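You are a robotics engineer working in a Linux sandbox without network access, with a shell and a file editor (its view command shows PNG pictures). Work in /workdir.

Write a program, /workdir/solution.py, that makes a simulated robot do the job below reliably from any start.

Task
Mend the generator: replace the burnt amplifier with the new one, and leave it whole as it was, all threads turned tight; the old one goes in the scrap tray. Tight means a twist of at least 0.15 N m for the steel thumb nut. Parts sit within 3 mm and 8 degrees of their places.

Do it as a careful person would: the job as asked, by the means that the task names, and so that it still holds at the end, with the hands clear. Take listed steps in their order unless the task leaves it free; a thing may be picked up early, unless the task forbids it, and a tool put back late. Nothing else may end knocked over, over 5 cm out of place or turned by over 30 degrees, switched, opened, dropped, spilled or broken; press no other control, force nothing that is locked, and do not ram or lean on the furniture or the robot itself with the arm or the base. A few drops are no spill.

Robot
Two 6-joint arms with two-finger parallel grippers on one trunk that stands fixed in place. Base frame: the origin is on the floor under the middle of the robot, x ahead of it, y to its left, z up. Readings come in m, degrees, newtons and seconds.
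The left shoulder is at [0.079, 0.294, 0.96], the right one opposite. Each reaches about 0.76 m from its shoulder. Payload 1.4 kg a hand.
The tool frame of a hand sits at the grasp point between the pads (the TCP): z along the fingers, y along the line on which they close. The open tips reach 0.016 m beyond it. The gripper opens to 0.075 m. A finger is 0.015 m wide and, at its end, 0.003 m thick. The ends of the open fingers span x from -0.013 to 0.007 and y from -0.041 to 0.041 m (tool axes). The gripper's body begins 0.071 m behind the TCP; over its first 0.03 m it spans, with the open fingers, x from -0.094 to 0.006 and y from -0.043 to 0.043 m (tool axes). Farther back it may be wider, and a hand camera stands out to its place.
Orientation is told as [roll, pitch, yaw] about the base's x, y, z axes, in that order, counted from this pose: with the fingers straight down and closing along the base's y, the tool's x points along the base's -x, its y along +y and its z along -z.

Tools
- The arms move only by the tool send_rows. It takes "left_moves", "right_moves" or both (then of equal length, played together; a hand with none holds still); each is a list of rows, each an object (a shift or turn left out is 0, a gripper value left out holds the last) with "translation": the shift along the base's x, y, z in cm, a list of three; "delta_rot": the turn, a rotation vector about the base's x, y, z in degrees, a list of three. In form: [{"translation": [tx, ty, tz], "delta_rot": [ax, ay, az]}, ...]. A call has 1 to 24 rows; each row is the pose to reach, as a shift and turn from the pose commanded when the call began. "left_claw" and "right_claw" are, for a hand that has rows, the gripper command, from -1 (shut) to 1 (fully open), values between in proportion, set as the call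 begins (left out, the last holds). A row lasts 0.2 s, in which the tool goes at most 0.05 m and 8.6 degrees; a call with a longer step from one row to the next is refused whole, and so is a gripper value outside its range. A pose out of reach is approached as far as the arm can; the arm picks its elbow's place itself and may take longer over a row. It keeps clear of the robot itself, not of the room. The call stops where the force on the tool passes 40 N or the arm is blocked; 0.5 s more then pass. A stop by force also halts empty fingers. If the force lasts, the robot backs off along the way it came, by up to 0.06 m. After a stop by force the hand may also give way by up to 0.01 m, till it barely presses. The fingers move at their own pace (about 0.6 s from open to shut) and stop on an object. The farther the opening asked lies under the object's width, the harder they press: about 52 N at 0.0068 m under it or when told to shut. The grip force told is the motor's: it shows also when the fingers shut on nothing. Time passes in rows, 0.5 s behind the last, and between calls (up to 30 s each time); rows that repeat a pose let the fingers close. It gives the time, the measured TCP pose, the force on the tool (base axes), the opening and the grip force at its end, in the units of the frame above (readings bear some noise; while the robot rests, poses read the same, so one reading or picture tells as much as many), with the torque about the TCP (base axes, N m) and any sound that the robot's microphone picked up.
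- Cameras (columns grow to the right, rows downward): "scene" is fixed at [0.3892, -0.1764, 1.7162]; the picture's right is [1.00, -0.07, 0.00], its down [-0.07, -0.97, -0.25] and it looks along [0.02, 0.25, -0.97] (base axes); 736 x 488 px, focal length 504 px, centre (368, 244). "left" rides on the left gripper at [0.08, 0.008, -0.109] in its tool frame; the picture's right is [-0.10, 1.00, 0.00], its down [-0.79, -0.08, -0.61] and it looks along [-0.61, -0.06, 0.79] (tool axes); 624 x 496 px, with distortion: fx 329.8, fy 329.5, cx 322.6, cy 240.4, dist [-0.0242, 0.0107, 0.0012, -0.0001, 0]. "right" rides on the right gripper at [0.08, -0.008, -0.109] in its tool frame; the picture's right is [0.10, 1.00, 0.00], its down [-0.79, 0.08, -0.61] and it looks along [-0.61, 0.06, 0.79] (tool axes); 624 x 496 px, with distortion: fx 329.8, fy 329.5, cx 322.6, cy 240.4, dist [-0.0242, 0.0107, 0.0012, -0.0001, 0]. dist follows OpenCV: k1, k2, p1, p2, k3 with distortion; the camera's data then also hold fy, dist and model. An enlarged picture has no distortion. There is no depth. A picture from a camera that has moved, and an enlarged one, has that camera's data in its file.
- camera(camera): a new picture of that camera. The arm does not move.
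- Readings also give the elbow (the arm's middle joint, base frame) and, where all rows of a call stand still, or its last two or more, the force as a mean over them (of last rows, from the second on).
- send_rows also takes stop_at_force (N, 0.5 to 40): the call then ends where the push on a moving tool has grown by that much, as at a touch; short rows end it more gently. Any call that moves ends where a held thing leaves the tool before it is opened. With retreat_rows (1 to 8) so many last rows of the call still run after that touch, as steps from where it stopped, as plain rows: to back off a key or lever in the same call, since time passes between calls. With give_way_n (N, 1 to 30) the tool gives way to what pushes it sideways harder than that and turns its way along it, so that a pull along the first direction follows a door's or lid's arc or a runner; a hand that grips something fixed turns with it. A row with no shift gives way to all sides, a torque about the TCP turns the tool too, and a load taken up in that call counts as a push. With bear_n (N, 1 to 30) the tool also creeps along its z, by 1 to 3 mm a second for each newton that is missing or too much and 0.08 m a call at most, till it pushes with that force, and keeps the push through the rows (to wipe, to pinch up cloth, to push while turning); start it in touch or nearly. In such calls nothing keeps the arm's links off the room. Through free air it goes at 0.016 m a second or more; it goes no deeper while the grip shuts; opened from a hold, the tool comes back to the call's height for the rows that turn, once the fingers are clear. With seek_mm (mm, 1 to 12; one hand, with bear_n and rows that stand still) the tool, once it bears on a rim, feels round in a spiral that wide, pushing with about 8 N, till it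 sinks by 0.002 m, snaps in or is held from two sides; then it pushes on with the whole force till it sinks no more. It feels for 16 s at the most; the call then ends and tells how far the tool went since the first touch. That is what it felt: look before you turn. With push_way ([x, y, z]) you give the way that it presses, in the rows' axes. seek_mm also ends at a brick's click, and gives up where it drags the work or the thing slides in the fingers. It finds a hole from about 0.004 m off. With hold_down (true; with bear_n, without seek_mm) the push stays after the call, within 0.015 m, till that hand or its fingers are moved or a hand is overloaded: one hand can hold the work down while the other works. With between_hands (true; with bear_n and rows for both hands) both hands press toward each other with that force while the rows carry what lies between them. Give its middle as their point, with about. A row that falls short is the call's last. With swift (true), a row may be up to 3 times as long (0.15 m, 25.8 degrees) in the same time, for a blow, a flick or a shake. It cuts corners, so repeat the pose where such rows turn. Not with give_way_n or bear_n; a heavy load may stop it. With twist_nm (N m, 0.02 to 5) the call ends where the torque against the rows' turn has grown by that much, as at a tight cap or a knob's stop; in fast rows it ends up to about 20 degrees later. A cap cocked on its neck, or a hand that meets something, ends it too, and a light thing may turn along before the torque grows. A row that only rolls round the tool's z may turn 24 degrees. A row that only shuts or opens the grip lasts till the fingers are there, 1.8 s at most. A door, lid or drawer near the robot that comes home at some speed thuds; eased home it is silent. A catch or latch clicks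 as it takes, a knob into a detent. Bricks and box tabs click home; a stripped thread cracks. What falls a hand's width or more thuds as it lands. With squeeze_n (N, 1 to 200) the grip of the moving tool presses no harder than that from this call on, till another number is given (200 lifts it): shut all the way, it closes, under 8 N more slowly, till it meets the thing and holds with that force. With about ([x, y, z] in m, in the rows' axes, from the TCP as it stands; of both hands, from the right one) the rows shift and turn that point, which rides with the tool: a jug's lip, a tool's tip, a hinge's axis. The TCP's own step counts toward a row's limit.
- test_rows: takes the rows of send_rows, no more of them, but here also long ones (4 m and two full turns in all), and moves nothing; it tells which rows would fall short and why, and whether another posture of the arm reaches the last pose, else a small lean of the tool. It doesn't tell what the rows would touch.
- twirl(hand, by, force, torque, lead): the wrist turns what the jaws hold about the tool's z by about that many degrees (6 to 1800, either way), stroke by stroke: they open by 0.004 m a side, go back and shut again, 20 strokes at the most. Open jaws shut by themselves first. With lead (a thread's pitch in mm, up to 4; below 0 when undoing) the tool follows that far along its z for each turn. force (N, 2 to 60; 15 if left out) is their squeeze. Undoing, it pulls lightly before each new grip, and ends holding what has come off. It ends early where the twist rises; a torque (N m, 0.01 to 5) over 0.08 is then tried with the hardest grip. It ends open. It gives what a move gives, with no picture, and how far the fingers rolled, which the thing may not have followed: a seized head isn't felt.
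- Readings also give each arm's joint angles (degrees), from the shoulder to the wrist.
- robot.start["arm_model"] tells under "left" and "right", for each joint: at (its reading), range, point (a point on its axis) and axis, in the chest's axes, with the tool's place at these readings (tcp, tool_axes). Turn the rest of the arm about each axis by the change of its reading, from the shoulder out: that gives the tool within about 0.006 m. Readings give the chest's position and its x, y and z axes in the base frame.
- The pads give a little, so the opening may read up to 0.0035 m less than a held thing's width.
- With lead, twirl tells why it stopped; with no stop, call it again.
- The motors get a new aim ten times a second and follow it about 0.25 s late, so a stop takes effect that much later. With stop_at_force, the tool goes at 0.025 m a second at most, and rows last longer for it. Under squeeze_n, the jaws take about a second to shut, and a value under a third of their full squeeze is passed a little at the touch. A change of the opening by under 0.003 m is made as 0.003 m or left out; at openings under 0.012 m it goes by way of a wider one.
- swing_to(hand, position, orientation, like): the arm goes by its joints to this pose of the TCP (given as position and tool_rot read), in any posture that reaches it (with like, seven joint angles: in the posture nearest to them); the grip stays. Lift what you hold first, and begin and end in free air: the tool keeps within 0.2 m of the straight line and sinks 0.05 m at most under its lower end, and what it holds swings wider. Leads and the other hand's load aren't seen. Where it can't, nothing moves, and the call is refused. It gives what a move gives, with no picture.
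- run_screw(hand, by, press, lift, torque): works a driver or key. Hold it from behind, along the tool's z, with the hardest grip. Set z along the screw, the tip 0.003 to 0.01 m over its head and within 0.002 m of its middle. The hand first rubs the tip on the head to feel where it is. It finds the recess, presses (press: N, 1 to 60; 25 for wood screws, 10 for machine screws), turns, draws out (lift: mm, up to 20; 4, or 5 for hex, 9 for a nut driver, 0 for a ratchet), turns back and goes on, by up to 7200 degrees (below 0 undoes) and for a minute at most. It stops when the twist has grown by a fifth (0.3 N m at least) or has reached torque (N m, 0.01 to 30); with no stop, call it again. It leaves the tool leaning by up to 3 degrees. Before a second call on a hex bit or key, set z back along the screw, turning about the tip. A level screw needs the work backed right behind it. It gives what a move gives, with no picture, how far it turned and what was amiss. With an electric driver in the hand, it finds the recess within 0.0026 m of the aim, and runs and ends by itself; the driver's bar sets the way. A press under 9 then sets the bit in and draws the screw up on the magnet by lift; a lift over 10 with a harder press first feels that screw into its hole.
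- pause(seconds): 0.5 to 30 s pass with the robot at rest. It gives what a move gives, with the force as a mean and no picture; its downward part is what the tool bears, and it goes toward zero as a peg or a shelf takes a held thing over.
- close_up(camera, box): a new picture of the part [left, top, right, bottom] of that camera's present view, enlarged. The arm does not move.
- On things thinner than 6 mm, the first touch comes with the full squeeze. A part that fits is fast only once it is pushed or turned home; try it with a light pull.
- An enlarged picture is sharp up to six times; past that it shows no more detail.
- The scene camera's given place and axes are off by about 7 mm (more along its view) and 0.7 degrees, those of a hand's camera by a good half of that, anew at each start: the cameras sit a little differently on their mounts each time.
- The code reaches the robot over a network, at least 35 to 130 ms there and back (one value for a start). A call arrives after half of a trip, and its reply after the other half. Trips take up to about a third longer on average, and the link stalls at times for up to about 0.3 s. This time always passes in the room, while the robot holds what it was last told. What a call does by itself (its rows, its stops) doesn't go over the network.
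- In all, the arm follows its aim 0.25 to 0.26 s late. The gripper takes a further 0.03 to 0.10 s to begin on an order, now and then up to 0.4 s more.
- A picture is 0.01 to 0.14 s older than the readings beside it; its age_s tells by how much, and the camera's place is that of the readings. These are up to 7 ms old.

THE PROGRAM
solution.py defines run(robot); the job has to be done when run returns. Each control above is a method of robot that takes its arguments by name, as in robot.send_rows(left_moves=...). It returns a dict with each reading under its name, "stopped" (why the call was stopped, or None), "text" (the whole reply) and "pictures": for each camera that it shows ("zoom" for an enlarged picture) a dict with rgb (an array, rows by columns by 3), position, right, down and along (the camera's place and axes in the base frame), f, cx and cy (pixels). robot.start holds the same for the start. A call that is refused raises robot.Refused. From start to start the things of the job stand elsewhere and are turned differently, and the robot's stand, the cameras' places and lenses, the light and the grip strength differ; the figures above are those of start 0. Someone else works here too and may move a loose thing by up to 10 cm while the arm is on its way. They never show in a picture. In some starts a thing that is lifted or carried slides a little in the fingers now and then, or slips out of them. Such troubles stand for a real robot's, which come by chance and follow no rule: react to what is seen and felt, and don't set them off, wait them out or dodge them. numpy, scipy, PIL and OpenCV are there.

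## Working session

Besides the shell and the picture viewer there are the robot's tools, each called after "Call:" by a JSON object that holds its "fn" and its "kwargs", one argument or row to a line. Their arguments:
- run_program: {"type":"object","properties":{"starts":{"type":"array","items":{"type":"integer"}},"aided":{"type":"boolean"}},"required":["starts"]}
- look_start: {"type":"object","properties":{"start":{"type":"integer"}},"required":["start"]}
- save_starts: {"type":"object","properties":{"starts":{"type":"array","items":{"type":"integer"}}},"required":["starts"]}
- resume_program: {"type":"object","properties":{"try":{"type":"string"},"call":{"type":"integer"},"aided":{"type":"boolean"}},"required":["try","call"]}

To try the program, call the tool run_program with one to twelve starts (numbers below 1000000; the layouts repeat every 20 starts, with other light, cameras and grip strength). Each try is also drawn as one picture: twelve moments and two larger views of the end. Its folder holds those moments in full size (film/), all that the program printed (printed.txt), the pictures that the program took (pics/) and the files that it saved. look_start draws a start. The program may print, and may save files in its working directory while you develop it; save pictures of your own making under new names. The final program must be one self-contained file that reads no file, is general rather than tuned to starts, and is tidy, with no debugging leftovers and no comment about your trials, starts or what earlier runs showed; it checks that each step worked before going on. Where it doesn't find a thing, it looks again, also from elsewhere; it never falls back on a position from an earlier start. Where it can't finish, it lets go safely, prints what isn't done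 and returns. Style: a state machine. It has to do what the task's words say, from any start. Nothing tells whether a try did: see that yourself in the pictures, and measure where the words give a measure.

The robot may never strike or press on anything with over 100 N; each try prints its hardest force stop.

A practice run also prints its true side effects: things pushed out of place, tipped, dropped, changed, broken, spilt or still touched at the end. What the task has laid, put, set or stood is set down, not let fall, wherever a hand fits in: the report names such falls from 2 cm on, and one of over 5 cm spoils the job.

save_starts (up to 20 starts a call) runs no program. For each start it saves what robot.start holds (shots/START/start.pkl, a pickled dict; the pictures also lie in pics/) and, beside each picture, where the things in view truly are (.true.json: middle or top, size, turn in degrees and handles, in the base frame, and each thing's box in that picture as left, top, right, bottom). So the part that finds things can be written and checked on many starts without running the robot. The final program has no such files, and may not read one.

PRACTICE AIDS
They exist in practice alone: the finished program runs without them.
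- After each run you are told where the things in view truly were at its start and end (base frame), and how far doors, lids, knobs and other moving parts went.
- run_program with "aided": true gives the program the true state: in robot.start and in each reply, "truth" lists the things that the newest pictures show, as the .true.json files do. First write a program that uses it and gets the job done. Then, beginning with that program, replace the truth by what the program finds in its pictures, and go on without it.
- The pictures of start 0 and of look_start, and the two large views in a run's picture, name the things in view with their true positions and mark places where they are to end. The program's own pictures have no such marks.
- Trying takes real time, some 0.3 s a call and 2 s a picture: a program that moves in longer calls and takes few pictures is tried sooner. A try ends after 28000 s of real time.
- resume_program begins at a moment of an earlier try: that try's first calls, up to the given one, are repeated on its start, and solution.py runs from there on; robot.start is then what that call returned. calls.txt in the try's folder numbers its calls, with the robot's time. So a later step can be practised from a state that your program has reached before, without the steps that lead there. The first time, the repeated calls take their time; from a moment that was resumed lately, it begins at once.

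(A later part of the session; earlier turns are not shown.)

```bash
cd /workdir && cat src/f_plan.py src/h_job.py
```

```text
# ---------------------------------------------------------------------------------- planning

def grasps(kind, leaning):
    """Poses of the hand, in a thing's frame, in which it holds the thing; and for each of them
    those from which it can shut on it, as the pads set a slightly slanting thing straight."""
    yaws = (0, 180) if kind.period == 180 and kind.width < 30 else range(0, 360, 15)
    yaw, pitch = np.array(list(product(yaws, range(-42, 43, 7) if leaning else (0,))), float).T
    roll = np.array((0, -7, 7, -14, 14) if leaning and len(yaws) == 2 else (0,), float)
    lift = lambda angle, half: np.outer(half * abs(np.sin(np.radians(angle))), UP)
    tips = hand_down(kind.hold - TIP * UP + lift(pitch, 6), yaw) @ frame(axes=turn(np.outer(pitch, (0, 1, 0))))
    slanting = frame(lift(roll, kind.width / 2)) @ tips[:, None] @ frame(axes=turn(np.outer(roll, (1, 0, 0))))
    return tips @ frame(-TIP * UP), slanting @ frame(-TIP * UP)


class Planner:
    """Chooses arms, grasps and places by their cost; what cannot be done costs NEVER."""

    NEVER = 1000.0
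    RELAY = 45.0                # of laying a thing down on its way and taking it anew
    CROSSBAR = 135.0            # the robot's own beam overhangs the bench up to this x

    def __init__(self, bench):
        self.bench = bench

    def obstacles(self, target, seated):
        """Pose, size and corner radius of what stands in the way of a hand at the target."""
        bench, solids = self.bench, []
        for part in bench.generator.parts:
            if part is bench.cover and target is bench.generator or seated and (part is target or not part.fitted):
                continue
            if part is bench.cover:
                solids.append((bench.seat_of(part) @ frame((*BOSS, 0)), (48, 48, 17), 24))
            else:
                solids.append((bench.seat_of(part), part.kind.size, part.kind.size[0] / 2))
        for thing in () if seated else bench.standing(but=target):
            x, y, z = thing.kind.size
            if thing is bench.tray:
                solids += [(thing.pose @ frame((s * (x / 2 - 2), 0, 0)), (4, y, z), 0) for s in (-1, 1)]
                solids += [(thing.pose @ frame((0, s * (y / 2 - 2), 0)), (x, 4, z), 0) for s in (-1, 1)]
            else:
                solids.append((thing.pose, (x, y, min(z, NUT_SEATS[0][2])), 0))
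        return solids

    def cost(self, arm, poses, target, seated=False):
        """Of taking the open hand down to each of the poses."""
        shape, poses = poses.shape[:-2], poses.reshape(-1, 4, 4)
        costs = np.full(len(poses), self.NEVER)
        near = np.flatnonzero(length(poses[:, :2, 3] - arm.foot, axis=1) < 520 + 5 * lean_of(poses))
        if len(near):
            room, wrist = arm.reach(poses[near])
            near, room, wrist = near[room > 1], room[room > 1], wrist[room > 1]
            costs[near] = (lean_of(poses[near]) + 0.04 * abs(wrist) + np.maximum(8 - room, 0)
                           + self.crowding(poses[near], target, seated))
        return np.minimum(costs, self.NEVER).reshape(shape)

    def crowding(self, poses, target, seated):
        bench = self.bench
        points = carry(poses, np.unique(hand_points(target.kind.opening).round(), axis=0))
        clearance = np.minimum(points[..., 0] - self.CROSSBAR, points[..., 2] + 6).min(-1)
        for pose, size, radius in self.obstacles(target, seated):
            local = carry(invert(pose), points)
            beside = length(np.maximum(abs(local[..., :2]) - np.array(size[:2]) / 2 + radius, 0), axis=-1) - radius
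            clearance = np.minimum(clearance, np.maximum(beside, local[..., 2] - size[2]).min(-1))
        low_over_unknown = ((points[..., 2] < 9) & ~bench.lookup(bench.bare, points)).any(-1)
        astray = np.maximum(bench.lookup(bench.beyond_mat(), points).max(-1) - 30, 0)
        return np.where(clearance < 1, self.NEVER, 4 * np.maximum(7 - clearance, 0) + 12 * low_over_unknown + astray / 5)

    def setting(self, arm, thing, holds, goals, seated):
        """Cost of setting a thing at each of the goals (poses, penalties) with each hold."""
        costs = np.full((len(holds), len(goals[0])), self.NEVER)
        usable = lean_of(holds) < (6 if seated else 90)
        costs[usable] = self.cost(arm, goals[0] @ holds[usable, None], thing, seated) + goals[1]
        return costs

    def taking(self, thing, arms, onward=None):
        """The best arm and grasp for a thing; onward: for each arm, what each hold costs later."""
        holds, approaches = grasps(thing.kind, leaning=True)
        usable = lean_of(approaches) < (1 if thing.fitted else 90)
        costs = np.full((len(arms), *usable.shape), self.NEVER)
        for cost, arm in zip(costs, arms):
            cost[usable] = self.cost(arm, self.bench.pose_of(thing) @ approaches[usable], thing, thing.fitted)
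            cost += 8 * (arm is not self.bench.working)
            if onward is not None:
                cost += np.minimum(onward[arm], self.RELAY + np.min(list(onward.values())))[:, None]
        if costs.min() >= self.NEVER:
            raise Trouble(f"no hand can get at the {thing.name}")
        index, hold, slant = np.unravel_index(costs.argmin(), costs.shape)
        return arms[index], holds[hold], approaches[hold, slant]

    def elbow_room(self, thing, poses, keep_free=()):
        """How much bare mat a thing would have all round it at each of the poses."""
        bench = self.bench
        free = bench.bare.copy()
        for pose, size in [*keep_free, *((other.pose, other.kind.size) for other in bench.standing(but=thing))]:
            free &= ~bench.footprint(pose, size)
        points = (grid(5, 0.1) * thing.kind.size).reshape(-1, 3)
        return bench.lookup(bench.depth_in(free), carry(poses, points)).min(-1)

    def free_spots(self, thing, margin, yaws, keep_free=()):
        """Poses on the bare mat where a thing has that margin all round."""
        bench = self.bench
        every = np.s_[::2, ::2] if thing.kind.size[0] > 100 else np.s_[::4, ::4]
        places = bench.cells[every][bench.bare[every]]
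        spots = level(places[:, None], yaw_of(bench.generator.pose) + np.array(yaws)).reshape(-1, 4, 4)
        return spots[self.elbow_room(thing, spots, keep_free) > margin]

    def parking(self, arm, thing, grasp, onward=None):
        """Where to lay a thing that the arm holds in that grasp; onward: the next arm and its grasp."""
        bench, keep_free = self.bench, []
        if thing is not bench.cover and bench.cover.fitted:
            spot = self.parking(arm, bench.cover, hand_down(COVER.hold))
            keep_free.append((spot, np.add(COVER.size, 24)))
        for margin in (28, 18, 9) if thing is not bench.cover else (18, 10, 5):
            spots = self.free_spots(thing, margin, range(0, 360, 30), keep_free)
            away = sum(length(spots[:, :2, 3] - pose[:2, 3], axis=1) for pose in (bench.generator.pose, arm.pose))
            spots, away = spots[np.argsort(away)[:2400]], np.sort(away)[:2400]
            costs = self.cost(arm, spots @ grasp, thing) + away / 20
            if onward is not None:
                costs += self.cost(onward[0], spots @ onward[1], thing)
            if len(spots) and costs.min() < self.NEVER:
                return spots[costs.argmin()]
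        raise Trouble(f"there is no room for the {thing.name}")

    def seats(self, thing):
        """The poses in which a part is at home; a knob is best put back as it was turned."""
        yaws = np.arange(0, 360, thing.kind.period or 30)
        turned = np.minimum(yaws, 360 - yaws) if thing.kind is KNOB else 0 * yaws
        return self.bench.seat_of(thing) @ level((0, 0, 0), yaws), np.minimum(turned, 30)

    def tray_places(self):
        """Poses for the burnt amplifier on the floor of the tray, and what speaks against each."""
        offsets = [(0, 0), (-12, 0), (12, 0), (0, -9), (0, 9)]
        x, y, yaw, tilt = np.array([(*offset, yaw, tilt) for offset, yaw, tilt
                                    in product(offsets, range(0, 360, 30), (0, -11, 11, -22, 22))], float).T
        height = TRAY_FLOOR + BURNT_AMPLIFIER.size[0] / 2 * abs(np.sin(np.radians(tilt)))
        places = level(np.column_stack([x, y, height]), yaw) @ frame(axes=turn(np.outer(tilt, (0, 1, 0))))
        return on_mat(self.bench.tray.pose) @ places, abs(tilt) / 2 + np.hypot(x, y) / 2

    def stroke_range(self, arm, place):
        """The widest sweep of the hand's yaw about a point."""
        yaws = arm.bearing(place) + np.arange(-130, 131, 2.0)
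        barred = np.flatnonzero(np.r_[True, arm.reach(hand_down(place, yaws))[0] < 1, True])
        widest = np.diff(barred).argmax()
        if barred[widest + 1] - barred[widest] < 30:
            raise Trouble("a nut is out of reach")
        return yaws[barred[widest]], yaws[barred[widest + 1] - 2]

    def workplace(self, arm):
        """The nearest pose of the generator at which the arm can turn both nuts freely."""
        generator = self.bench.generator
        spots = np.concatenate([[generator.pose], self.free_spots(generator, 6, [0])])
        away = length(spots[:, :2, 3] - generator.pose[:2, 3], axis=1)
        ways = moved(generator.pose, np.multiply.outer((.25, .5, .75), gap(spots, generator.pose)))
        passable = (away == 0) | (away < 180) & (self.elbow_room(generator, ways).min(0) > 0)
        spots, away = spots[passable], away[passable]
        places = carry(spots, np.add(NUT_SEATS, NUT.hold))[:, :, None]
        room = arm.reach(hand_down(places, arm.bearing(places) + (-70, 0, 70)))[0].min((1, 2))
        if room[0] > 8:
            return generator.pose
        return spots[np.argmin(away + 20 * np.maximum(16 - room, 0))]


# --------------------------------------------------------------------------------------- job

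class State(Enum):
    SURVEY = "find the things"
    DRAW_NEAR = "bring the generator within reach"
    PULL_KNOBS = "pull off the knobs"
    UNDO_NUTS = "undo the nuts"
    LIFT_COVER = "lift off the cover"
    SCRAP_AMPLIFIER = "lay the burnt amplifier in the scrap tray"
    FIT_AMPLIFIER = "plug in the new amplifier"
    FIT_COVER = "put the cover on"
    TIGHTEN_NUTS = "turn the nuts on tight"
    FIT_KNOBS = "push the knobs on"
    PUT_BACK = "put the generator back in its place"
    DONE = "done"


class Job:
    """The state machine. The method of each state does what is left of its step and gives the next state."""

    ATTEMPTS = 8

    def __init__(self, robot):
        self.robot = robot
        self.bench = Bench(robot)
        self.hands = Hands(self.bench)
        self.state = State.SURVEY
        self.failures = Counter()
        self.finished = set()           # nuts and knobs that are back for good
        self.home = None                # where the generator stood before it was drawn near

    def run(self):
        while self.state is not State.DONE and self.failures[self.state] < self.ATTEMPTS:
            try:
                self.recover()
                self.state = getattr(self, self.state.name.lower())()
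            except (Trouble, self.robot.Refused) as trouble:
                print(f"Trouble in '{self.state.value}': {trouble}.")
                self.failures[self.state] += 1
        self.withdraw()

    def recover(self):
        """Empties the hands and clears up what fell, so that every state begins alike."""
        for arm in self.bench.arms:
            if arm.held is not None:
                self.hands.free(arm)
        for thing in self.bench.things:
            if thing.fallen:
                self.hands.rescue(thing)

    def withdraw(self):
        """Lets go, takes the arms away and tells what is left undone."""
        for arm, _ in product(self.bench.arms, range(3)):
            with suppress(Trouble, self.robot.Refused):
                if arm.held is not None:
                    self.hands.free(arm)
                self.bench.rest(arm)
        left = [state.value for state in list(State)[list(State).index(self.state):-1]]
        print(f"Not done: {'; '.join(left)}." if left else "The generator is mended.")

    def survey(self):
        bench = self.bench
        if bench.generator.pose is None:
            bench.find(bench.generator)
        bench.generator.pose = on_mat(bench.generator.pose)
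        arm = bench.nearest_arm(bench.generator.pose)
        for each in sorted(bench.arms, key=lambda each: each is arm):
            bench.calibrate(each)
        bench.employ(arm)
        for pose in bench.lookouts(arm)[4::-1]:
            with suppress(Trouble):
                arm.travel(pose)
            picture = bench.view(arm)
            for thing in (bench.tray, bench.new):
                if thing.pose is None:
                    bench.detect(partial(bench.view, arm), picture, thing, level(bench.MIDDLE), 400, 2)
            for thing in bench.standing():
                picture.hide(carry(thing.pose, box_corners(thing.kind.size)))
            bench.chart(picture)
        for thing in (bench.tray, bench.new):
            if thing.pose is None:
                bench.find(thing)
        return State.DRAW_NEAR

    def draw_near(self):
        generator = self.bench.generator
        goal = self.hands.planner.workplace(self.bench.nearest_arm(generator.pose))
        if goal is not generator.pose:
            self.home = generator.pose if self.home is None else self.home
            self.hands.shift_generator(goal, 10)
        return State.PULL_KNOBS

    def pull_knobs(self):
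        for knob in self.bench.knobs:
            if knob.fitted:
                self.hands.park(self.hands.take(knob))
        return State.UNDO_NUTS

    def undo_nuts(self):
        for nut in self.bench.nuts:
            if nut.fitted:
                self.hands.park(self.hands.unscrew(nut))
        return State.LIFT_COVER

    def lift_cover(self):
        if self.bench.cover.fitted:
            self.hands.park(self.hands.take(self.bench.cover))
        return State.SCRAP_AMPLIFIER

    def scrap_amplifier(self):
        if not self.scrapped():
            self.hands.lay(*self.hands.fetch(self.bench.burnt, self.hands.planner.tray_places(), seated=False))
            if not self.scrapped():
                raise Trouble("the burnt amplifier is not in the scrap tray")
        return State.FIT_AMPLIFIER

    def scrapped(self):
        """Looks at the tray, and tells whether the burnt amplifier lies in it."""
        bench, burnt, tray = self.bench, self.bench.burnt, self.bench.tray
        arm = bench.nearest_arm(tray.pose)
        bench.employ(arm)
        bench.inspect(arm, tray)
        if burnt.fitted:
            return False
        bench.detect(partial(bench.view, arm), bench.view(arm), burnt, raised(on_mat(tray.pose), TRAY_FLOOR), 30)
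        return (abs((invert(tray.pose) @ burnt.pose)[:2, 3]) < np.array(TRAY.size[:2]) / 2 - 12).all()

    def fit_amplifier(self):
        self.hands.fit_part(self.bench.new)
        return State.FIT_COVER

    def fit_cover(self):
        self.hands.fit_part(self.bench.cover)
        return State.TIGHTEN_NUTS

    def tighten_nuts(self):
        for nut in self.bench.nuts:
            if not nut.fitted:
                self.hands.fit_part(nut)
            if nut not in self.finished:
                self.hands.screw_down(nut)
                self.finished.add(nut)
        return State.FIT_KNOBS

    def fit_knobs(self):
        for knob in self.bench.knobs:
            if knob not in self.finished:
                self.hands.fit_part(knob)
                self.finished.add(knob)
        return State.PUT_BACK

    def put_back(self):
        if self.home is not None:
            self.hands.shift_generator(self.home, 4)
        return State.DONE


def run(robot):
    Job(robot).run()
```

```bash
cd /workdir && cat src/g_hands.py; cat dev/env.py dev/sv.py dev/z3.py
```

```text
# ------------------------------------------------------------------------------------ skills

class Hands:
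    """What the arms do with things. Each skill checks its outcome and raises Trouble if it failed."""

    TIGHT = 0.27                # N m
    WEIGHT = 13.0               # N, of the generator
    MOST_STROKES = 24
    SQUEEZE = 28                # N: the pads slip on a nut before the whole generator turns
    TRIALS = [(0, 0), (0, 0), (0, -1), (0, 1), (1, 0), (-1, 0)]

    def __init__(self, bench):
        self.bench, self.planner = bench, Planner(bench)

    # ---- taking and laying

    def approach(self, arm, thing, grasp):
        """Brings the open fingers round a thing, looking once more on the way and at the end."""
        bench = self.bench

        def look():
            if thing.fitted or thing is bench.generator:
                bench.sight(arm)
            elif not bench.measure(partial(bench.view, arm), thing, thing.pose) and lean_of(grasp) < 12:
                raise Trouble(f"the {thing.name} has been moved")
            return bench.pose_of(thing) @ grasp

        arm.travel(raised(bench.pose_of(thing) @ grasp, 24), True, thing.kind.opening)
        goal = look()
        if length((goal - arm.pose)[:2, 3]) > 3:
            arm.settle(raised(goal, 22), 2)
        arm.settle(goal, 1.5)
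        goal = look()
        miss = length((goal - arm.pose)[:3, 3])
        if miss > 6:
            raise Trouble(f"the fingers did not get round the {thing.name}")
        if miss > 2:
            arm.settle(goal, 1.5)

    def shut_on(self, arm, thing, hold, squeeze=200):
        grip = invert(hold)
        grip[::2, 3] = (invert(arm.pose) @ self.bench.pose_of(thing))[::2, 3]
        arm.grip(0, squeeze)
        if abs(arm.opening - thing.kind.width) > 3:
            arm.grip(thing.kind.opening)
            raise Trouble(f"the fingers missed the {thing.name}")
        arm.held, thing.grip, thing.fallen = thing, grip, False

    def let_go(self, arm):
        thing, arm.held = arm.held, None
        thing.grip = None
        arm.grip(thing.kind.opening)

    def check_hold(self, arm):
        if not arm.holding:
            raise Trouble(f"the {arm.held.name} slipped out of the fingers")

    def take(self, thing, onward=None):
        """Picks a thing up, or pulls it out of its seat; gives the arm that holds it."""
        arm = self.planner.taking(thing, self.bench.arms, onward)[0]
        self.bench.employ(arm)
        if not thing.fitted:
            self.bench.inspect(arm, thing)
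        _, hold, grasp = self.planner.taking(thing, [arm], onward)
        self.approach(arm, thing, grasp)
        self.shut_on(arm, thing, hold)
        if thing.fitted:
            self.pull_out(arm)
        return arm

    def pull_out(self, arm):
        thing, start = arm.held, arm.pose
        if thing.kind.snaps:
            arm.ease(start, 5, -12)
        if arm.pose[2, 3] < start[2, 3] + thing.kind.entry + 5:
            arm.ease(raised(start, thing.kind.entry + 10), 3, -1)
        self.check_hold(arm)
        if arm.pose[2, 3] < start[2, 3] + thing.kind.entry:
            raise Trouble(f"the {thing.name} does not come off")
        thing.fitted, thing.rise = False, 0.0

    def lay(self, arm, place):
        """Sets the held thing down gently."""
        thing = arm.held
        arm.travel(raised(place, 14 + 14 * (thing is self.bench.burnt)) @ invert(thing.grip))
        self.check_hold(arm)
        self.bench.regard(arm)
        goal = place @ invert(thing.grip)
        arm.ease(goal, 4, 2)
        self.check_hold(arm)
        if arm.pose[2, 3] > goal[2, 3] + 7:
            self.bench.bare &= ~self.bench.footprint(place, thing.kind.size)
            raise Trouble(f"something is in the way of the {thing.name}")
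        thing.pose = on_mat(arm.pose @ thing.grip)
        self.let_go(arm)
        arm.go(raised(goal, 30), 15)

    def park(self, arm, onward=None):
        self.lay(arm, self.planner.parking(arm, arm.held, invert(arm.held.grip), onward))

    def fetch(self, thing, goals, seated):
        """Gets a thing into a hand that can set it at one of the goals, if need be by way of the
        mat; gives the arm and that goal."""
        planner, holds = self.planner, grasps(thing.kind, leaning=True)[0]
        onward = {arm: planner.setting(arm, thing, holds, goals, seated).min(1) for arm in self.bench.arms}
        best = min(onward, key=lambda arm: onward[arm].min() + 8 * (arm is not self.bench.working))
        if onward[best].min() >= planner.NEVER:
            raise Trouble(f"no hand reaches the place for the {thing.name}")
        for _ in range(3):
            arm = self.take(thing, onward)
            costs = planner.setting(arm, thing, invert(thing.grip)[None], goals, seated)[0]
            if costs.min() < onward[best].min() + planner.RELAY + 10:
                return arm, goals[0][costs.argmin()]
            self.park(arm, (best, holds[onward[best].argmin()]))
        raise Trouble(f"the {thing.name} cannot be held as needed")

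    # ---- fitting

    def insert(self, thing):
        """Fetches a part and slides it onto its studs or into its sockets; gives the arm, which still holds it."""
        bench, kind = self.bench, thing.kind
        arm, seat = self.fetch(thing, self.planner.seats(thing), seated=True)
        seat = invert(bench.generator.pose) @ seat
        lead = max(2, kind.entry / 4)

        def hand_at(height, offset=(0, 0)):
            return bench.generator.pose @ frame((*offset, height)) @ seat @ invert(thing.grip)

        def look():
            if thing is not bench.cover:
                bench.sight(arm)

        arm.travel(hand_at(kind.entry + 10), calm=True)
        arm.heard.clear()
        for aim in kind.play * np.array(self.TRIALS):
            self.check_hold(arm)
            look()
            bench.regard(arm)
            dip = arm.shoulder_stroke()
            for _ in range(2):
                start = frame(3 * dip[:3] / dip[2]) @ hand_at(kind.entry, aim)
                arm.ease(start)
                look()
                miss = (start - arm.pose)[:3, 3]
                if length(miss[:2]) < 0.7 * kind.play and abs(miss[2]) < 1.5:
                    break
            arm.send(moved(arm.command, np.outer((.5, 1, 1.5, 1.5, 2, 2.5, 2.5), dip)))
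            lure = aim.copy()
            for _ in range(4):
                arm.ease(hand_at(kind.entry - 2 * lead, lure), 2, min(kind.push, 5))
                look()
                place = (invert(bench.generator.pose) @ arm.pose @ thing.grip)[:3, 3] - thing.seat
                if length(place[:2]) > 4:
                    break
                if place[2] < kind.entry - lead:
                    self.push_home(arm, hand_at(kind.rest))
                    return arm
                lure += np.clip(1.5 * (aim - place[:2]), -2, 2)
            arm.ease(hand_at(kind.entry + 8), 4, -1)
        raise Trouble(f"the {thing.name} does not go in")

    def push_home(self, arm, goal):
        """Pushes the held part down; a push fit harder and harder, until it is heard to snap in."""
        thing = arm.held
        thing.fitted, thing.rise = True, thing.kind.rest
        for more in (0, 6, 12):
            arm.ease(goal, 4, thing.kind.push + more)
            self.check_hold(arm)
            if "snap" in arm.heard or not thing.kind.snaps:
                arm.ease(arm.pose, 8, 0)
                return
        arm.ease(arm.pose, 8, 0)
        raise Trouble(f"the {thing.name} does not snap in")

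    def leave(self, arm):
        """Lets go of a part in the generator and sees that it is at home."""
        thing = arm.held
        self.let_go(arm)
        arm.go(raised(arm.pose, 30), 15)
        self.bench.sight(arm)
        offset = self.bench.offset_of(arm, thing)
        if offset is None or length(offset[:3]) > 2:
            raise Trouble(f"the {thing.name} is not at home")

    def fit_part(self, thing):
        self.leave(self.insert(thing))

    # ---- the nuts

    def over(self, nut, yaw):
        return hand_down(carry(self.bench.pose_of(nut), [NUT.hold])[0] + UP, yaw)

    def regrip(self, arm, nut, yaw, squeeze):
        """Opens, turns the hand back to the start of a stroke, and shuts on the nut again."""
        arm.held = nut.grip = None
        start = self.over(nut, yaw)
        by = (arm.posture(start)[0][5] - arm.joints[5]) * np.sign(arm.axes[5, 2])
        rows = list(arm.aim(arm.rolling(raised(self.over(nut, yaw - by), 5), by, 22)))
        arm.send([arm.command] * 3 + rows + arm.ending(arm.aim(start), True), NUT.opening, swift=True, squeeze_n=200)
        self.bench.sight(arm)
        if length((self.over(nut, yaw) - arm.pose)[:3, 3]) > 2.2:
            arm.settle(self.over(nut, yaw), 1.8)
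        self.shut_on(arm, nut, hand_down(NUT.hold), squeeze)

    def stroke(self, arm, nut, by, step, force, **stop):
        """Turns a nut by the wrist, bearing on it with a force; tells whether the twist ended that."""
        wrist = arm.joints[5]
        poses = arm.rolling(self.over(nut, yaw_of(arm.pose)), by, step, by / 360 * THREAD_PITCH)
        stopped = arm.send(list(arm.aim(poses[[*range(len(poses)), -1]], force)), swift=True, **stop)
        self.check_hold(arm)
        turned = np.sign(by) * abs(arm.joints[5] - wrist)
        nut.rise = float(np.clip(nut.rise + turned / 360 * THREAD_PITCH, 0, THREAD_LENGTH))
        return stopped

    def come_to(self, nut, side):
        """Takes hold of a nut at one end of the wrist's sweep; gives the arm and both ends."""
        bench = self.bench
        arm = bench.nearest_arm(bench.generator.pose)
        bench.employ(arm)
        ends = self.planner.stroke_range(arm, self.over(nut, 0)[:3, 3])
        self.approach(arm, nut, invert(bench.pose_of(nut)) @ self.over(nut, ends[side]))
        self.shut_on(arm, nut, hand_down(NUT.hold), self.SQUEEZE)
        return arm, *ends

    def unscrew(self, nut):
        """Turns a nut off its stud, pulling lightly so that it comes free at the end of the thread."""
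        arm, low, high = self.come_to(nut, 0)
        for _ in range(self.MOST_STROKES):
            height = arm.pose[2, 3]
            if nut.rise < THREAD_LENGTH - 1.5:
                self.stroke(arm, nut, high - low, 22, 0)
            elif self.stroke(arm, nut, high - low, 18, -4, twist_nm=0.15) or nut.rise == THREAD_LENGTH:
                arm.ease(self.over(nut, yaw_of(arm.pose)), 3, -4)
            if arm.pose[2, 3] > height + 4:
                self.pull_out(arm)
                arm.grip(0)
                return arm
            self.regrip(arm, nut, low, self.SQUEEZE)
        raise Trouble(f"the {nut.name} does not come off")

    def screw_down(self, nut):
        """Turns a nut that sits on its stud until it is tight."""
        arm, low, high = self.come_to(nut, 1)
        for _ in range(self.MOST_STROKES):
            if nut.rise > 1.5:
                self.stroke(arm, nut, low - high, 22, 4 * (nut.rise > THREAD_LENGTH - 1))
            elif self.stroke(arm, nut, low - high, 18, 1, twist_nm=0.1):
                nut.rise = 0.0
                self.regrip(arm, nut, (low + high) / 2 + 45, 200)
                if self.stroke(arm, nut, -90, 3, 1, twist_nm=self.TIGHT) and self.resists(arm, nut):
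                    return self.leave(arm)
            self.regrip(arm, nut, high, self.SQUEEZE)
        raise Trouble(f"the {nut.name} does not get tight")

    def resists(self, arm, nut):
        """Whether a nut stands a twist well above the least that counts as tight."""
        return self.stroke(arm, nut, -12, 2, 1, twist_nm=0.75 * self.TIGHT)

    # ---- the generator as a whole

    def shift_generator(self, goal, within):
        """Skims the closed generator over the mat by its speaker."""
        bench, generator = self.bench, self.bench.generator
        for _ in range(4):
            miss = gap(goal, generator.pose)
            if length(miss[:2]) < within and abs(miss[5]) < within:
                return
            arm, hold, grasp = self.planner.taking(generator, [bench.nearest_arm(generator.pose)])
            bench.employ(arm)
            self.approach(arm, generator, grasp)
            self.shut_on(arm, generator, hold)
            arm.ease(raised(arm.pose, 8), 4, -self.WEIGHT)
            end = goal @ invert(generator.grip)
            end = frame(arm.ease(raised(end, 8), 6, -self.WEIGHT) * (1, 1, 0)) @ end
            arm.ease(raised(end, -4), 3, -self.WEIGHT)
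            arm.ease(arm.pose, 4, 0)
            self.release_generator(arm)
        raise Trouble("the generator does not get to its place")

    def release_generator(self, arm):
        generator = self.bench.generator
        generator.pose = on_mat(arm.pose @ generator.grip)
        self.let_go(arm)
        arm.go(raised(arm.pose, 40), 15)
        self.bench.sight(arm, disturbed=True)

    # ---- after trouble

    def free(self, arm):
        """Empties a hand, and notes where a thing that slipped out of it has to be looked for."""
        bench, thing = self.bench, arm.held
        if thing is bench.generator:
            self.release_generator(arm)
        elif arm.holding and not thing.fitted:
            self.park(arm)
        else:
            slipped = not arm.holding
            thing.pose = on_mat(arm.pose @ thing.grip)
            thing.fallen = not thing.fitted
            self.let_go(arm)
            if slipped and thing.fitted and thing is not bench.cover:
                arm.go(raised(arm.pose, 30), 15)
                bench.sight(arm)
                thing.fitted = bench.offset_of(arm, thing) is not None
                thing.fallen = not thing.fitted

    def rescue(self, thing):
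        """Finds a thing that fell, takes it up and lays it in a clear place."""
        self.bench.inspect(self.bench.working, thing)
        self.park(self.take(thing))


import glob
for f in sorted(glob.glob('/workdir/src/[a-z]_*.py')): exec(compile(open(f).read(),f,'exec'))
import pickle,os,sys,time
np.set_printoptions(precision=1,suppress=True,linewidth=220)
def pic_of(d):
    p=Picture.__new__(Picture); p.__dict__.update(d); p.image=p.image.astype(np.float32); return p
def seen(run,n):
    tag,d,name,guess,found,G=pickle.load(open(glob.glob(f'/workdir/runs/{run}/seen/{n:04d}_*.pkl')[0],'rb')); return pic_of(d),globals().get(name),guess,found,G
class In(pickle.Unpickler):
    def persistent_load(s,k): return None if k=='ROBOT' else eval(k)
def ck(run,n=None):
    n=n if n is not None else max(int(f.split('_')[-1][:-4]) for f in glob.glob(f'/workdir/runs/{run}/ck_*.pkl'))
    return In(open(f'/workdir/runs/{run}/ck_{n}.pkl','rb')).load()[1]
def drawfit(p,outline,pose,sc=1,text=''):
    im=np.clip((p.image[...,::-1]/255)**.7*255,0,255).astype(np.uint8).copy(); im[p.hidden>0]//=2
    im=cv2.resize(im,None,fx=sc,fy=sc)
    if outline is not None:
      e=outline(carry(invert(pose),p.pose[None,:3,3])[0]); g=max(1,.25*p.focal[0]/length(p.pose[:3,3]-pose[:3,3]))
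      m,a,f=trace_edges(p,pose,e,2*g); px=p.pixels(carry(pose,e[:,:3])); r=((px-m)*a).sum(1)
      for u,ok,rr in zip(px,f,r):
        if abs(u).max()<3000: cv2.circle(im,tuple(np.round(((u+.5)*sc-.5)*16).astype(int)),24,(0,255,0) if ok and abs(rr)<g else (0,0,255),-1,cv2.LINE_AA,4)
    cv2.putText(im,text,(4,20),0,.7,(0,255,255),2,cv2.LINE_AA)
    return im
def sheet(ims,cols,name='/workdir/view/m.png',sc=1):
    h=max(i.shape[0] for i in ims);w=max(i.shape[1] for i in ims)
    ims=[np.pad(i,((0,h-i.shape[0]),(0,w-i.shape[1]),(0,0))) for i in ims]; ims+=[ims[0]*0]*(-len(ims)%cols)
    cv2.imwrite(name,cv2.resize(np.vstack([np.hstack(ims[i:i+cols]) for i in range(0,len(ims),cols)]),None,fx=sc,fy=sc,interpolation=cv2.INTER_AREA))
def rectified(p,ref,z,half=30,s=8):
    g=(np.arange(int(2*half*s))+.5)/s-half
    P=np.stack(np.broadcast_arrays(g[None,:],-g[:,None],float(z)),-1)
    im=np.clip((p.colours(p.pixels(carry(ref,P)))[...,::-1]/255)**.6*255,0,255).astype(np.uint8).copy()
    for k in range(-int(half//5)*5,int(half)+1,5):
        q=int((k+half)*s); im[q-1:q,::6]=(0,255,255); im[::6,q-1:q]=(0,255,255)
    return im
def drawmap(b,text=''):
    im=np.repeat((60+120*b.bare)[...,None],3,2).astype(np.uint8)
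    for t in b.standing(): im[b.footprint(t.pose,t.kind.size)]=(0,0,255) if t is b.new else (0,160,255) if t is b.tray else (200,160,0)
    im=cv2.resize(im[::-1],None,fx=1.6,fy=1.6,interpolation=cv2.INTER_NEAREST); cv2.putText(im,text,(4,20),0,.7,(0,255,255),2); return im
exec(open('/workdir/dev/env.py').read())
# sv.py RUN n n n ... : the fits of these calls
run=sys.argv[1]; ims=[]
for n in sys.argv[2:]:
    if '/' in n: run,n=n.split('/')
    p,k,g,f,G=seen(run,int(n)); ims.append(drawfit(p,k and k.outline,f,text=n))
c=min(len(ims),4 if len(ims)>6 else 3); sheet(ims,c,sc=min(1,1500/c/624))
np.set_printoptions(precision=2)
def run(robot):
    J=begin(robot); b=J.bench; b.rest(b.arms[0]); a=b.arms[1]
    def both(tag):
        r1=a.read.copy(); keys=list(ROBOT.last['pictures'])
        rep=ROBOT.camera(camera='right'); a.take_reading(rep); P=Picture(rep['pictures']['right']).pose
        m1,m2=invert(r1)@P,invert(a.read)@P
        log(tag,keys,'send',m1[:3,3],turn_of(m1[:3,:3]),'cam',m2[:3,3],turn_of(m2[:3,:3]))
    log('start',a.nominal_mount[:3,3],turn_of(a.nominal_mount[:3,:3]))
    for yaw in (45,135):
        T=hand_down((330,60,120),yaw); a.travel(T,True); both('travel')
        for k in range(6):
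            a.ease(frame((k%2,k%3,-2*k))@T); both('ease')
```

View /workdir/start0/pics/000_scene.png

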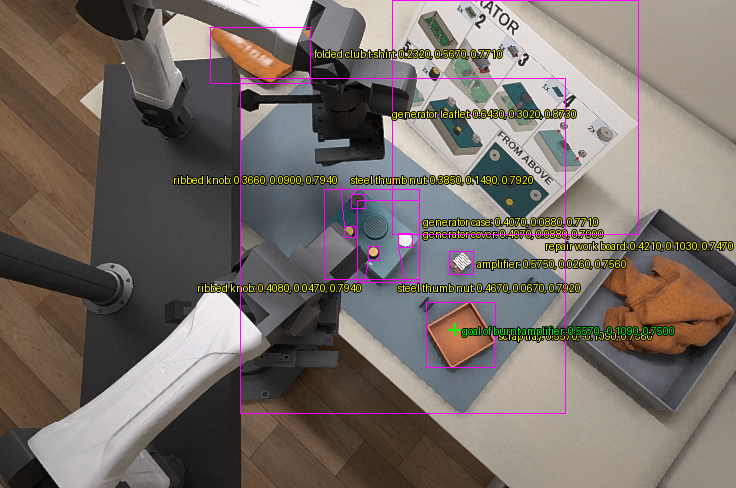

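```bash
cd /workdir && ls runs | tail -15; for s in 43 45; do echo "== $s"; awk '/PUT_BACK/{f=1} f' runs/029_start$s/log.txt | head -40 | cut -c1-200; done
```

```text
027_start22
028_start22
029_start40
029_start41
029_start42
029_start43
029_start44
029_start45
029_start46
029_start47
029_start48
029_start49
029_start50
029_start51
030_start42
== 43
#615  1194s ===== PUT_BACK
#615  1194s shift_generator G[35  4  0]y-1l0 4
#615  1194s  taking: left yaw90 lean0
#623  1211s  shut_on: hand[ 0.6 13.2 57.8] y90 l0 F[-1.4  0.1  0.4] Mz0.04 op46.9
#630  1228s  taking: left yaw90 lean0
#635  1237s  shut_on: hand[ 0.6 12.9 59.2] y90 l0 F[-2.3  0.4  0.3] Mz0.02 op46.9
#642  1254s  taking: left yaw90 lean0
#648  1266s  shut_on: hand[ 0.  13.1 56.2] y90 l0 F[-2.1  0.2 -0.7] Mz0.02 op46.9
#655  1283s  taking: left yaw90 lean0
#660  1292s  shut_on: hand[ 1.  12.7 59.3] y90 l0 F[ 0.   0.1 -0.1] Mz0.01 op46.9
#667  1309s PRINT Trouble in 'put the generator back in its place': the generator does not get to its place.
#667  1309s ===== PUT_BACK
#667  1309s shift_generator G[-6 -9  0]y-1l0 4
#667  1309s  taking: left yaw90 lean0
#673  1320s  shut_on: hand[ 0.1 13.2 57.5] y90 l0 F[-1.4 -0.2  0.4] Mz0.00 op46.9
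#680  1337s  taking: left yaw90 lean0
#685  1346s  shut_on: hand[ 0.3 12.7 58. ] y90 l0 F[-2.5 -0.3  0.1] Mz0.03 op46.9
#692  1363s  taking: left yaw90 lean0
#697  1372s  shut_on: hand[ 1.1 13.5 58.6] y90 l0 F[-2.2  0.9 -0.4] Mz0.01 op46.9
#704  1389s  taking: left yaw90 lean0
#709  1398s  shut_on: hand[ 0.6 14.4 58.6] y90 l0 F[ 0.2 -0.2 -0.1] Mz-0.02 op46.5
#716  1416s PRINT Trouble in 'put the generator back in its place': the generator does not get to its place.
#716  1416s ===== PUT_BACK
#716  1416s shift_generator G[-7 -7  0]y-1l0 4
#716  1416s  taking: left yaw90 lean0
#722  1427s  shut_on: hand[ 0.6 13.7 56.3] y90 l0 F[-0.2  0.2  0.3] Mz0.03 op46.9
#729  1444s  taking: left yaw90 lean0
#734  1453s  shut_on: hand[ 0.6 12.1 58.7] y90 l0 F[-3.1  0.5  0. ] Mz0.00 op46.9
#741  1470s  taking: left yaw90 lean0
#746  1479s  shut_on: hand[ 0.1 13.9 58.4] y90 l0 F[-0.9  1.1  0.2] Mz0.01 op46.9
#753  1496s  taking: left yaw90 lean0
#758  1505s  shut_on: hand[ 0.8 13.7 58.1] y90 l0 F[-3.1  0.5 -0.1] Mz-0.01 op46.5
#765  1522s PRINT Trouble in 'put the generator back in its place': the generator does not get to its place.
#765  1522s ===== PUT_BACK
#765  1522s shift_generator G[-4 -9  0]y-1l0 4
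#765  1522s  taking: left yaw90 lean0
#770  1531s  shut_on: hand[ 0.5 12.6 58.8] y90 l0 F[-0.2 -0.7  0.5] Mz0.00 op46.9
#777  1548s  taking: left yaw90 lean0
#782  1557s  shut_on: hand[ 0.6 14.  58.9] y90 l0 F[ 0.6 -0.6  0.3] Mz0.00 op46.9
#789  1574s  taking: left yaw90 lean0
== 45
#521  1090s ===== PUT_BACK
#521  1090s shift_generator G[62 16  0]y-1l0 4
#521  1090s  taking: left yaw90 lean0
#527  1103s  shut_on: hand[-0.  13.8 58.1] y90 l0 F[-0.3 -0.6 -0.8] Mz-0.01 op46.5
#534  1122s  taking: left yaw90 lean0
#539  1131s  shut_on: hand[-0.  13.2 58. ] y90 l0 F[0.6 0.6 1.9] Mz0.01 op46.7
#546  1149s  taking: left yaw90 lean0
#551  1158s  shut_on: hand[-0.  13.8 57.6] y90 l0 F[-0.8  0.8  0. ] Mz0.00 op46.5
#558  1175s  taking: left yaw90 lean0
#563  1185s  shut_on: hand[ 0.2 13.3 58.6] y90 l0 F[ 2.2 -0.7  1.3] Mz-0.04 op46.7
#570  1202s PRINT Trouble in 'put the generator back in its place': the generator does not get to its place.
#570  1202s ===== PUT_BACK
#570  1202s shift_generator G[-1 -5  0]y-0l0 4
#570  1202s  taking: left yaw90 lean0
#575  1212s  shut_on: hand[ 0.6 12.4 57.6] y90 l0 F[1.4 0.1 0.7] Mz0.03 op46.5
#582  1229s  taking: left yaw90 lean0
#587  1238s  shut_on: hand[ 0.3 12.2 57.1] y90 l0 F[-0.1  0.7 -0.1] Mz0.06 op46.7
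#594  1256s  taking: left yaw90 lean0
#599  1265s  shut_on: hand[ 0.6 12.2 58.2] y90 l0 F[0.  0.  0.4] Mz0.00 op46.7
#606  1283s  taking: left yaw90 lean0
#611  1292s  shut_on: hand[ 0.1 13.  58. ] y90 l0 F[-2.1  2.4  0.8] Mz0.01 op46.7
#618  1310s PRINT Trouble in 'put the generator back in its place': the generator does not get to its place.
#618  1310s ===== PUT_BACK
#618  1310s shift_generator G[-2 -8  0]y-1l0 4
#618  1310s  taking: left yaw90 lean0
#623  1319s  shut_on: hand[ 0.2 12.1 58.3] y90 l0 F[-2.8  2.  -0.6] Mz0.01 op46.7
#630  1336s  taking: left yaw90 lean0
#635  1346s  shut_on: hand[-0.1 12.2 58.1] y90 l0 F[ 0.4 -0.9  0.1] Mz-0.03 op46.7
#642  1363s  taking: left yaw90 lean0
#647  1373s  shut_on: hand[ 0.3 12.3 57.7] y90 l0 F[ 0.5 -0.7  0.5] Mz-0.12 op46.7
#654  1390s  taking: left yaw90 lean0
#659  1400s  shut_on: hand[ 0.1 12.3 57.3] y90 l0 F[ 0.2 -0.3  0.7] Mz-0.07 op46.7
#666  1417s PRINT Trouble in 'put the generator back in its place': the generator does not get to its place.
#666  1417s ===== PUT_BACK
#666  1417s shift_generator G[ 0 -5  0]y-1l0 4
#666  1417s  taking: left yaw90 lean0
#671  1426s  shut_on: hand[ 0.1 13.  58. ] y90 l0 F[-1.8  2.3  0. ] Mz0.06 op46.7
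#678  1443s  taking: left yaw90 lean0
#683  1453s  shut_on: hand[ 0.1 12.2 57.6] y90 l0 F[-2.7  2.   0.4] Mz0.04 op46.7
#690  1470s  taking: left yaw90 lean0
```

```bash
cd /workdir && echo == 46; grep -n -B14 -A3 "does not reach" runs/029_start46/log.txt | head -60 | cut -c1-220; echo == 51; grep -B8 -A2 "has been moved" runs/029_start51/log.txt | head -50 | cut -c1-220
```

```text
== 46
92-#226   532s ===== FIT_AMPLIFIER
93-#226   532s fit_part new amplifier
94-#226   532s  insert new amplifier
95-#226   532s   take new amplifier .
96-#226   532s    taking: right yaw-0 lean0
97-#226   532s    inspect R new amplifier
98-#229   535s     measure: new amplifier True m=0.95 s=1.00 G[225.2 -91.7  -2.1  -0.2   0.4  95.6] d[-0.6 -0.8 -2.1]
99-#229   535s    taking: right yaw-0 lean7
100-#231   540s    measure: new amplifier True m=0.99 s=1.00 G[226.2 -91.7  -2.   -0.2   0.1  95.5] d[ 0.7 -0.7  0. ]
101-#233   544s    measure: new amplifier True m=0.62 s=1.00 G[223.7 -94.3   0.7  -0.8   0.7  95.4] d[-3.5 -0.1  2.7]
102-#235   549s    shut_on: hand[221.4 -95.8  28.3] y95 l7 F[-2.  -0.9 -0.1] Mz-0.01 op23.8
103-#237   556s   send: hand[-0.1 15.5 52. ] y-0 l1 F[ 5.9  5.7 -0.7] Mz-0.01 op23.5 part[ 0.6 -0.8 12.5] tilt[-0.3  0.6] y-0.0
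104-#239   556s   regard: True m=1.00 s=0.98 grip[-3.1  1.8 29.2] tilt[-0.2 -6.7] moved[ 3.1 -0.5 -2.5  4.9 -4.6 -0.1]
105-#240   558s   !! right hand out of reach, approached as far as the arm can: row 3 (row 3: joint 4 at its end (1 is at the shoulder); short by 0.007 m and 2.0 degrees)
106:#240   558s PRINT Trouble in 'plug in the new amplifier': the right arm does not reach that far.
107-#240   558s ===== FIT_AMPLIFIER
108-#240   558s lay R G[188 -13   0]y120l0
109-#241   559s  !! right hand out of reach, approached as far as the arm can: row 1 (row 1: joint 4 at its end (1 is at the shoulder); short by 0.012 m and 1.0 degrees)
110:#241   559s PRINT Trouble in 'plug in the new amplifier': the right arm does not reach that far.
111-#241   559s ===== FIT_AMPLIFIER
112-#241   559s lay R G[188   9   0]y150l0
113-#242   560s  !! right hand out of reach, approached as far as the arm can: row 1 (row 1: joint 4 at its end (1 is at the shoulder); short by 0.016 m and 1.0 degrees)
114:#242   560s PRINT Trouble in 'plug in the new amplifier': the right arm does not reach that far.
115-#242   560s ===== FIT_AMPLIFIER
116-#242   560s lay R G[188 -13   0]y150l0
117-#243   561s  !! right hand out of reach, approached as far as the arm can: row 1 (row 1: joint 4 at its end (1 is at the shoulder); short by 0.017 m and 1.0 degrees)
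118:#243   561s PRINT Trouble in 'plug in the new amplifier': the right arm does not reach that far.
119-#243   561s lay R G[188 -36   0]y120l0
120-#244   562s  !! right hand out of reach, approached as far as the arm can: row 1 (row 1: joint 4 at its end (1 is at the shoulder); short by 0.013 m and 1.0 degrees)
121-#244   562s lay R G[188  32   0]y-180l0
== 51
#351   762s  insert right nut
#351   762s   take right nut .
#351   762s    taking: left yaw-0 lean0
#351   762s    inspect L right nut
#354   765s     measure: right nut True m=1.00 s=1.00 G[131.4  10.4   0.8   0.1   0.  -59.8] d[-0.5  0.1  0.8]
#354   765s    taking: left yaw180 lean0
#357   772s    measure: right nut True m=0.95 s=1.00 G[130.8  11.6   0.9   0.   -0.1 -59.8] d[0.5 1.2 0.1]
#361   781s    measure: right nut False m=0.34 s=1.00 G[133.    7.1   0.1   0.    0.  -59.8] d[-1.7 -4.7 -0.8]
#361   781s PRINT Trouble in 'turn the nuts on tight': the right nut has been moved.
#361   781s ===== TIGHTEN_NUTS
#361   781s fit_part right nut
#361   781s  insert right nut
#361   781s   take right nut .
#361   781s    taking: left yaw180 lean0
#361   781s    inspect L right nut
#364   786s     measure: right nut True m=1.00 s=1.00 G[131.9  10.9   0.9   0.2  -0.  -59.8] d[-0.5 -0.   0.9]
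#364   786s    taking: left yaw180 lean0
#367   794s    measure: right nut True m=0.95 s=1.00 G[130.8  11.3   0.9   0.   -0.1 -59.8] d[-0.5  1.1 -0. ]
#370   800s    measure: right nut False m=0.35 s=1.00 G[133.1   6.6  -0.4   0.    0.  -59.8] d[-1.7 -5.  -1.3]
#370   800s PRINT Trouble in 'turn the nuts on tight': the right nut has been moved.
#370   800s ===== TIGHTEN_NUTS
#370   800s fit_part right nut
#370   800s  insert right nut
#370   800s   take right nut .
#370   800s    taking: left yaw180 lean0
#370   800s    inspect L right nut
#373   806s     measure: right nut True m=1.00 s=1.00 G[132.2  10.9   0.7   0.2  -0.  -59.8] d[ 0.  -0.1  0.7]
#373   806s    taking: left yaw180 lean0
#376   813s    measure: right nut True m=0.92 s=1.00 G[131.7  10.5   0.8   0.   -0.1 -59.8] d[-0.6  0.1  0.1]
#378   817s    measure: right nut False m=0.37 s=1.00 G[133.2   6.5  -0.1   0.    0.  -59.8] d[-1.8 -3.9 -0.9]
#378   817s PRINT Trouble in 'turn the nuts on tight': the right nut has been moved.
#378   817s ===== TIGHTEN_NUTS
#378   817s fit_part right nut
#378   817s  insert right nut
#378   817s   take right nut .
#378   817s    taking: left yaw180 lean0
#378   817s    inspect L right nut
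#381   822s     measure: right nut True m=1.00 s=1.00 G[132.3  10.7   0.8   0.2   0.  -59.8] d[-0.5  0.   0.8]
#381   822s    taking: left yaw180 lean0
#384   829s    measure: right nut True m=0.94 s=1.00 G[131.4  11.4   1.    0.   -0.1 -59.8] d[-0.1  1.2  0.2]
#386   833s    measure: right nut False m=0.34 s=1.00 G[133.3   6.7   0.1   0.    0.  -59.8] d[-2.  -4.7 -0.9]
#386   833s PRINT Trouble in 'turn the nuts on tight': the right nut has been moved.
#387   839s PRINT Not done: turn the nuts on tight; push the knobs on; put the generator back in its place.
#387   839s ===== END
```

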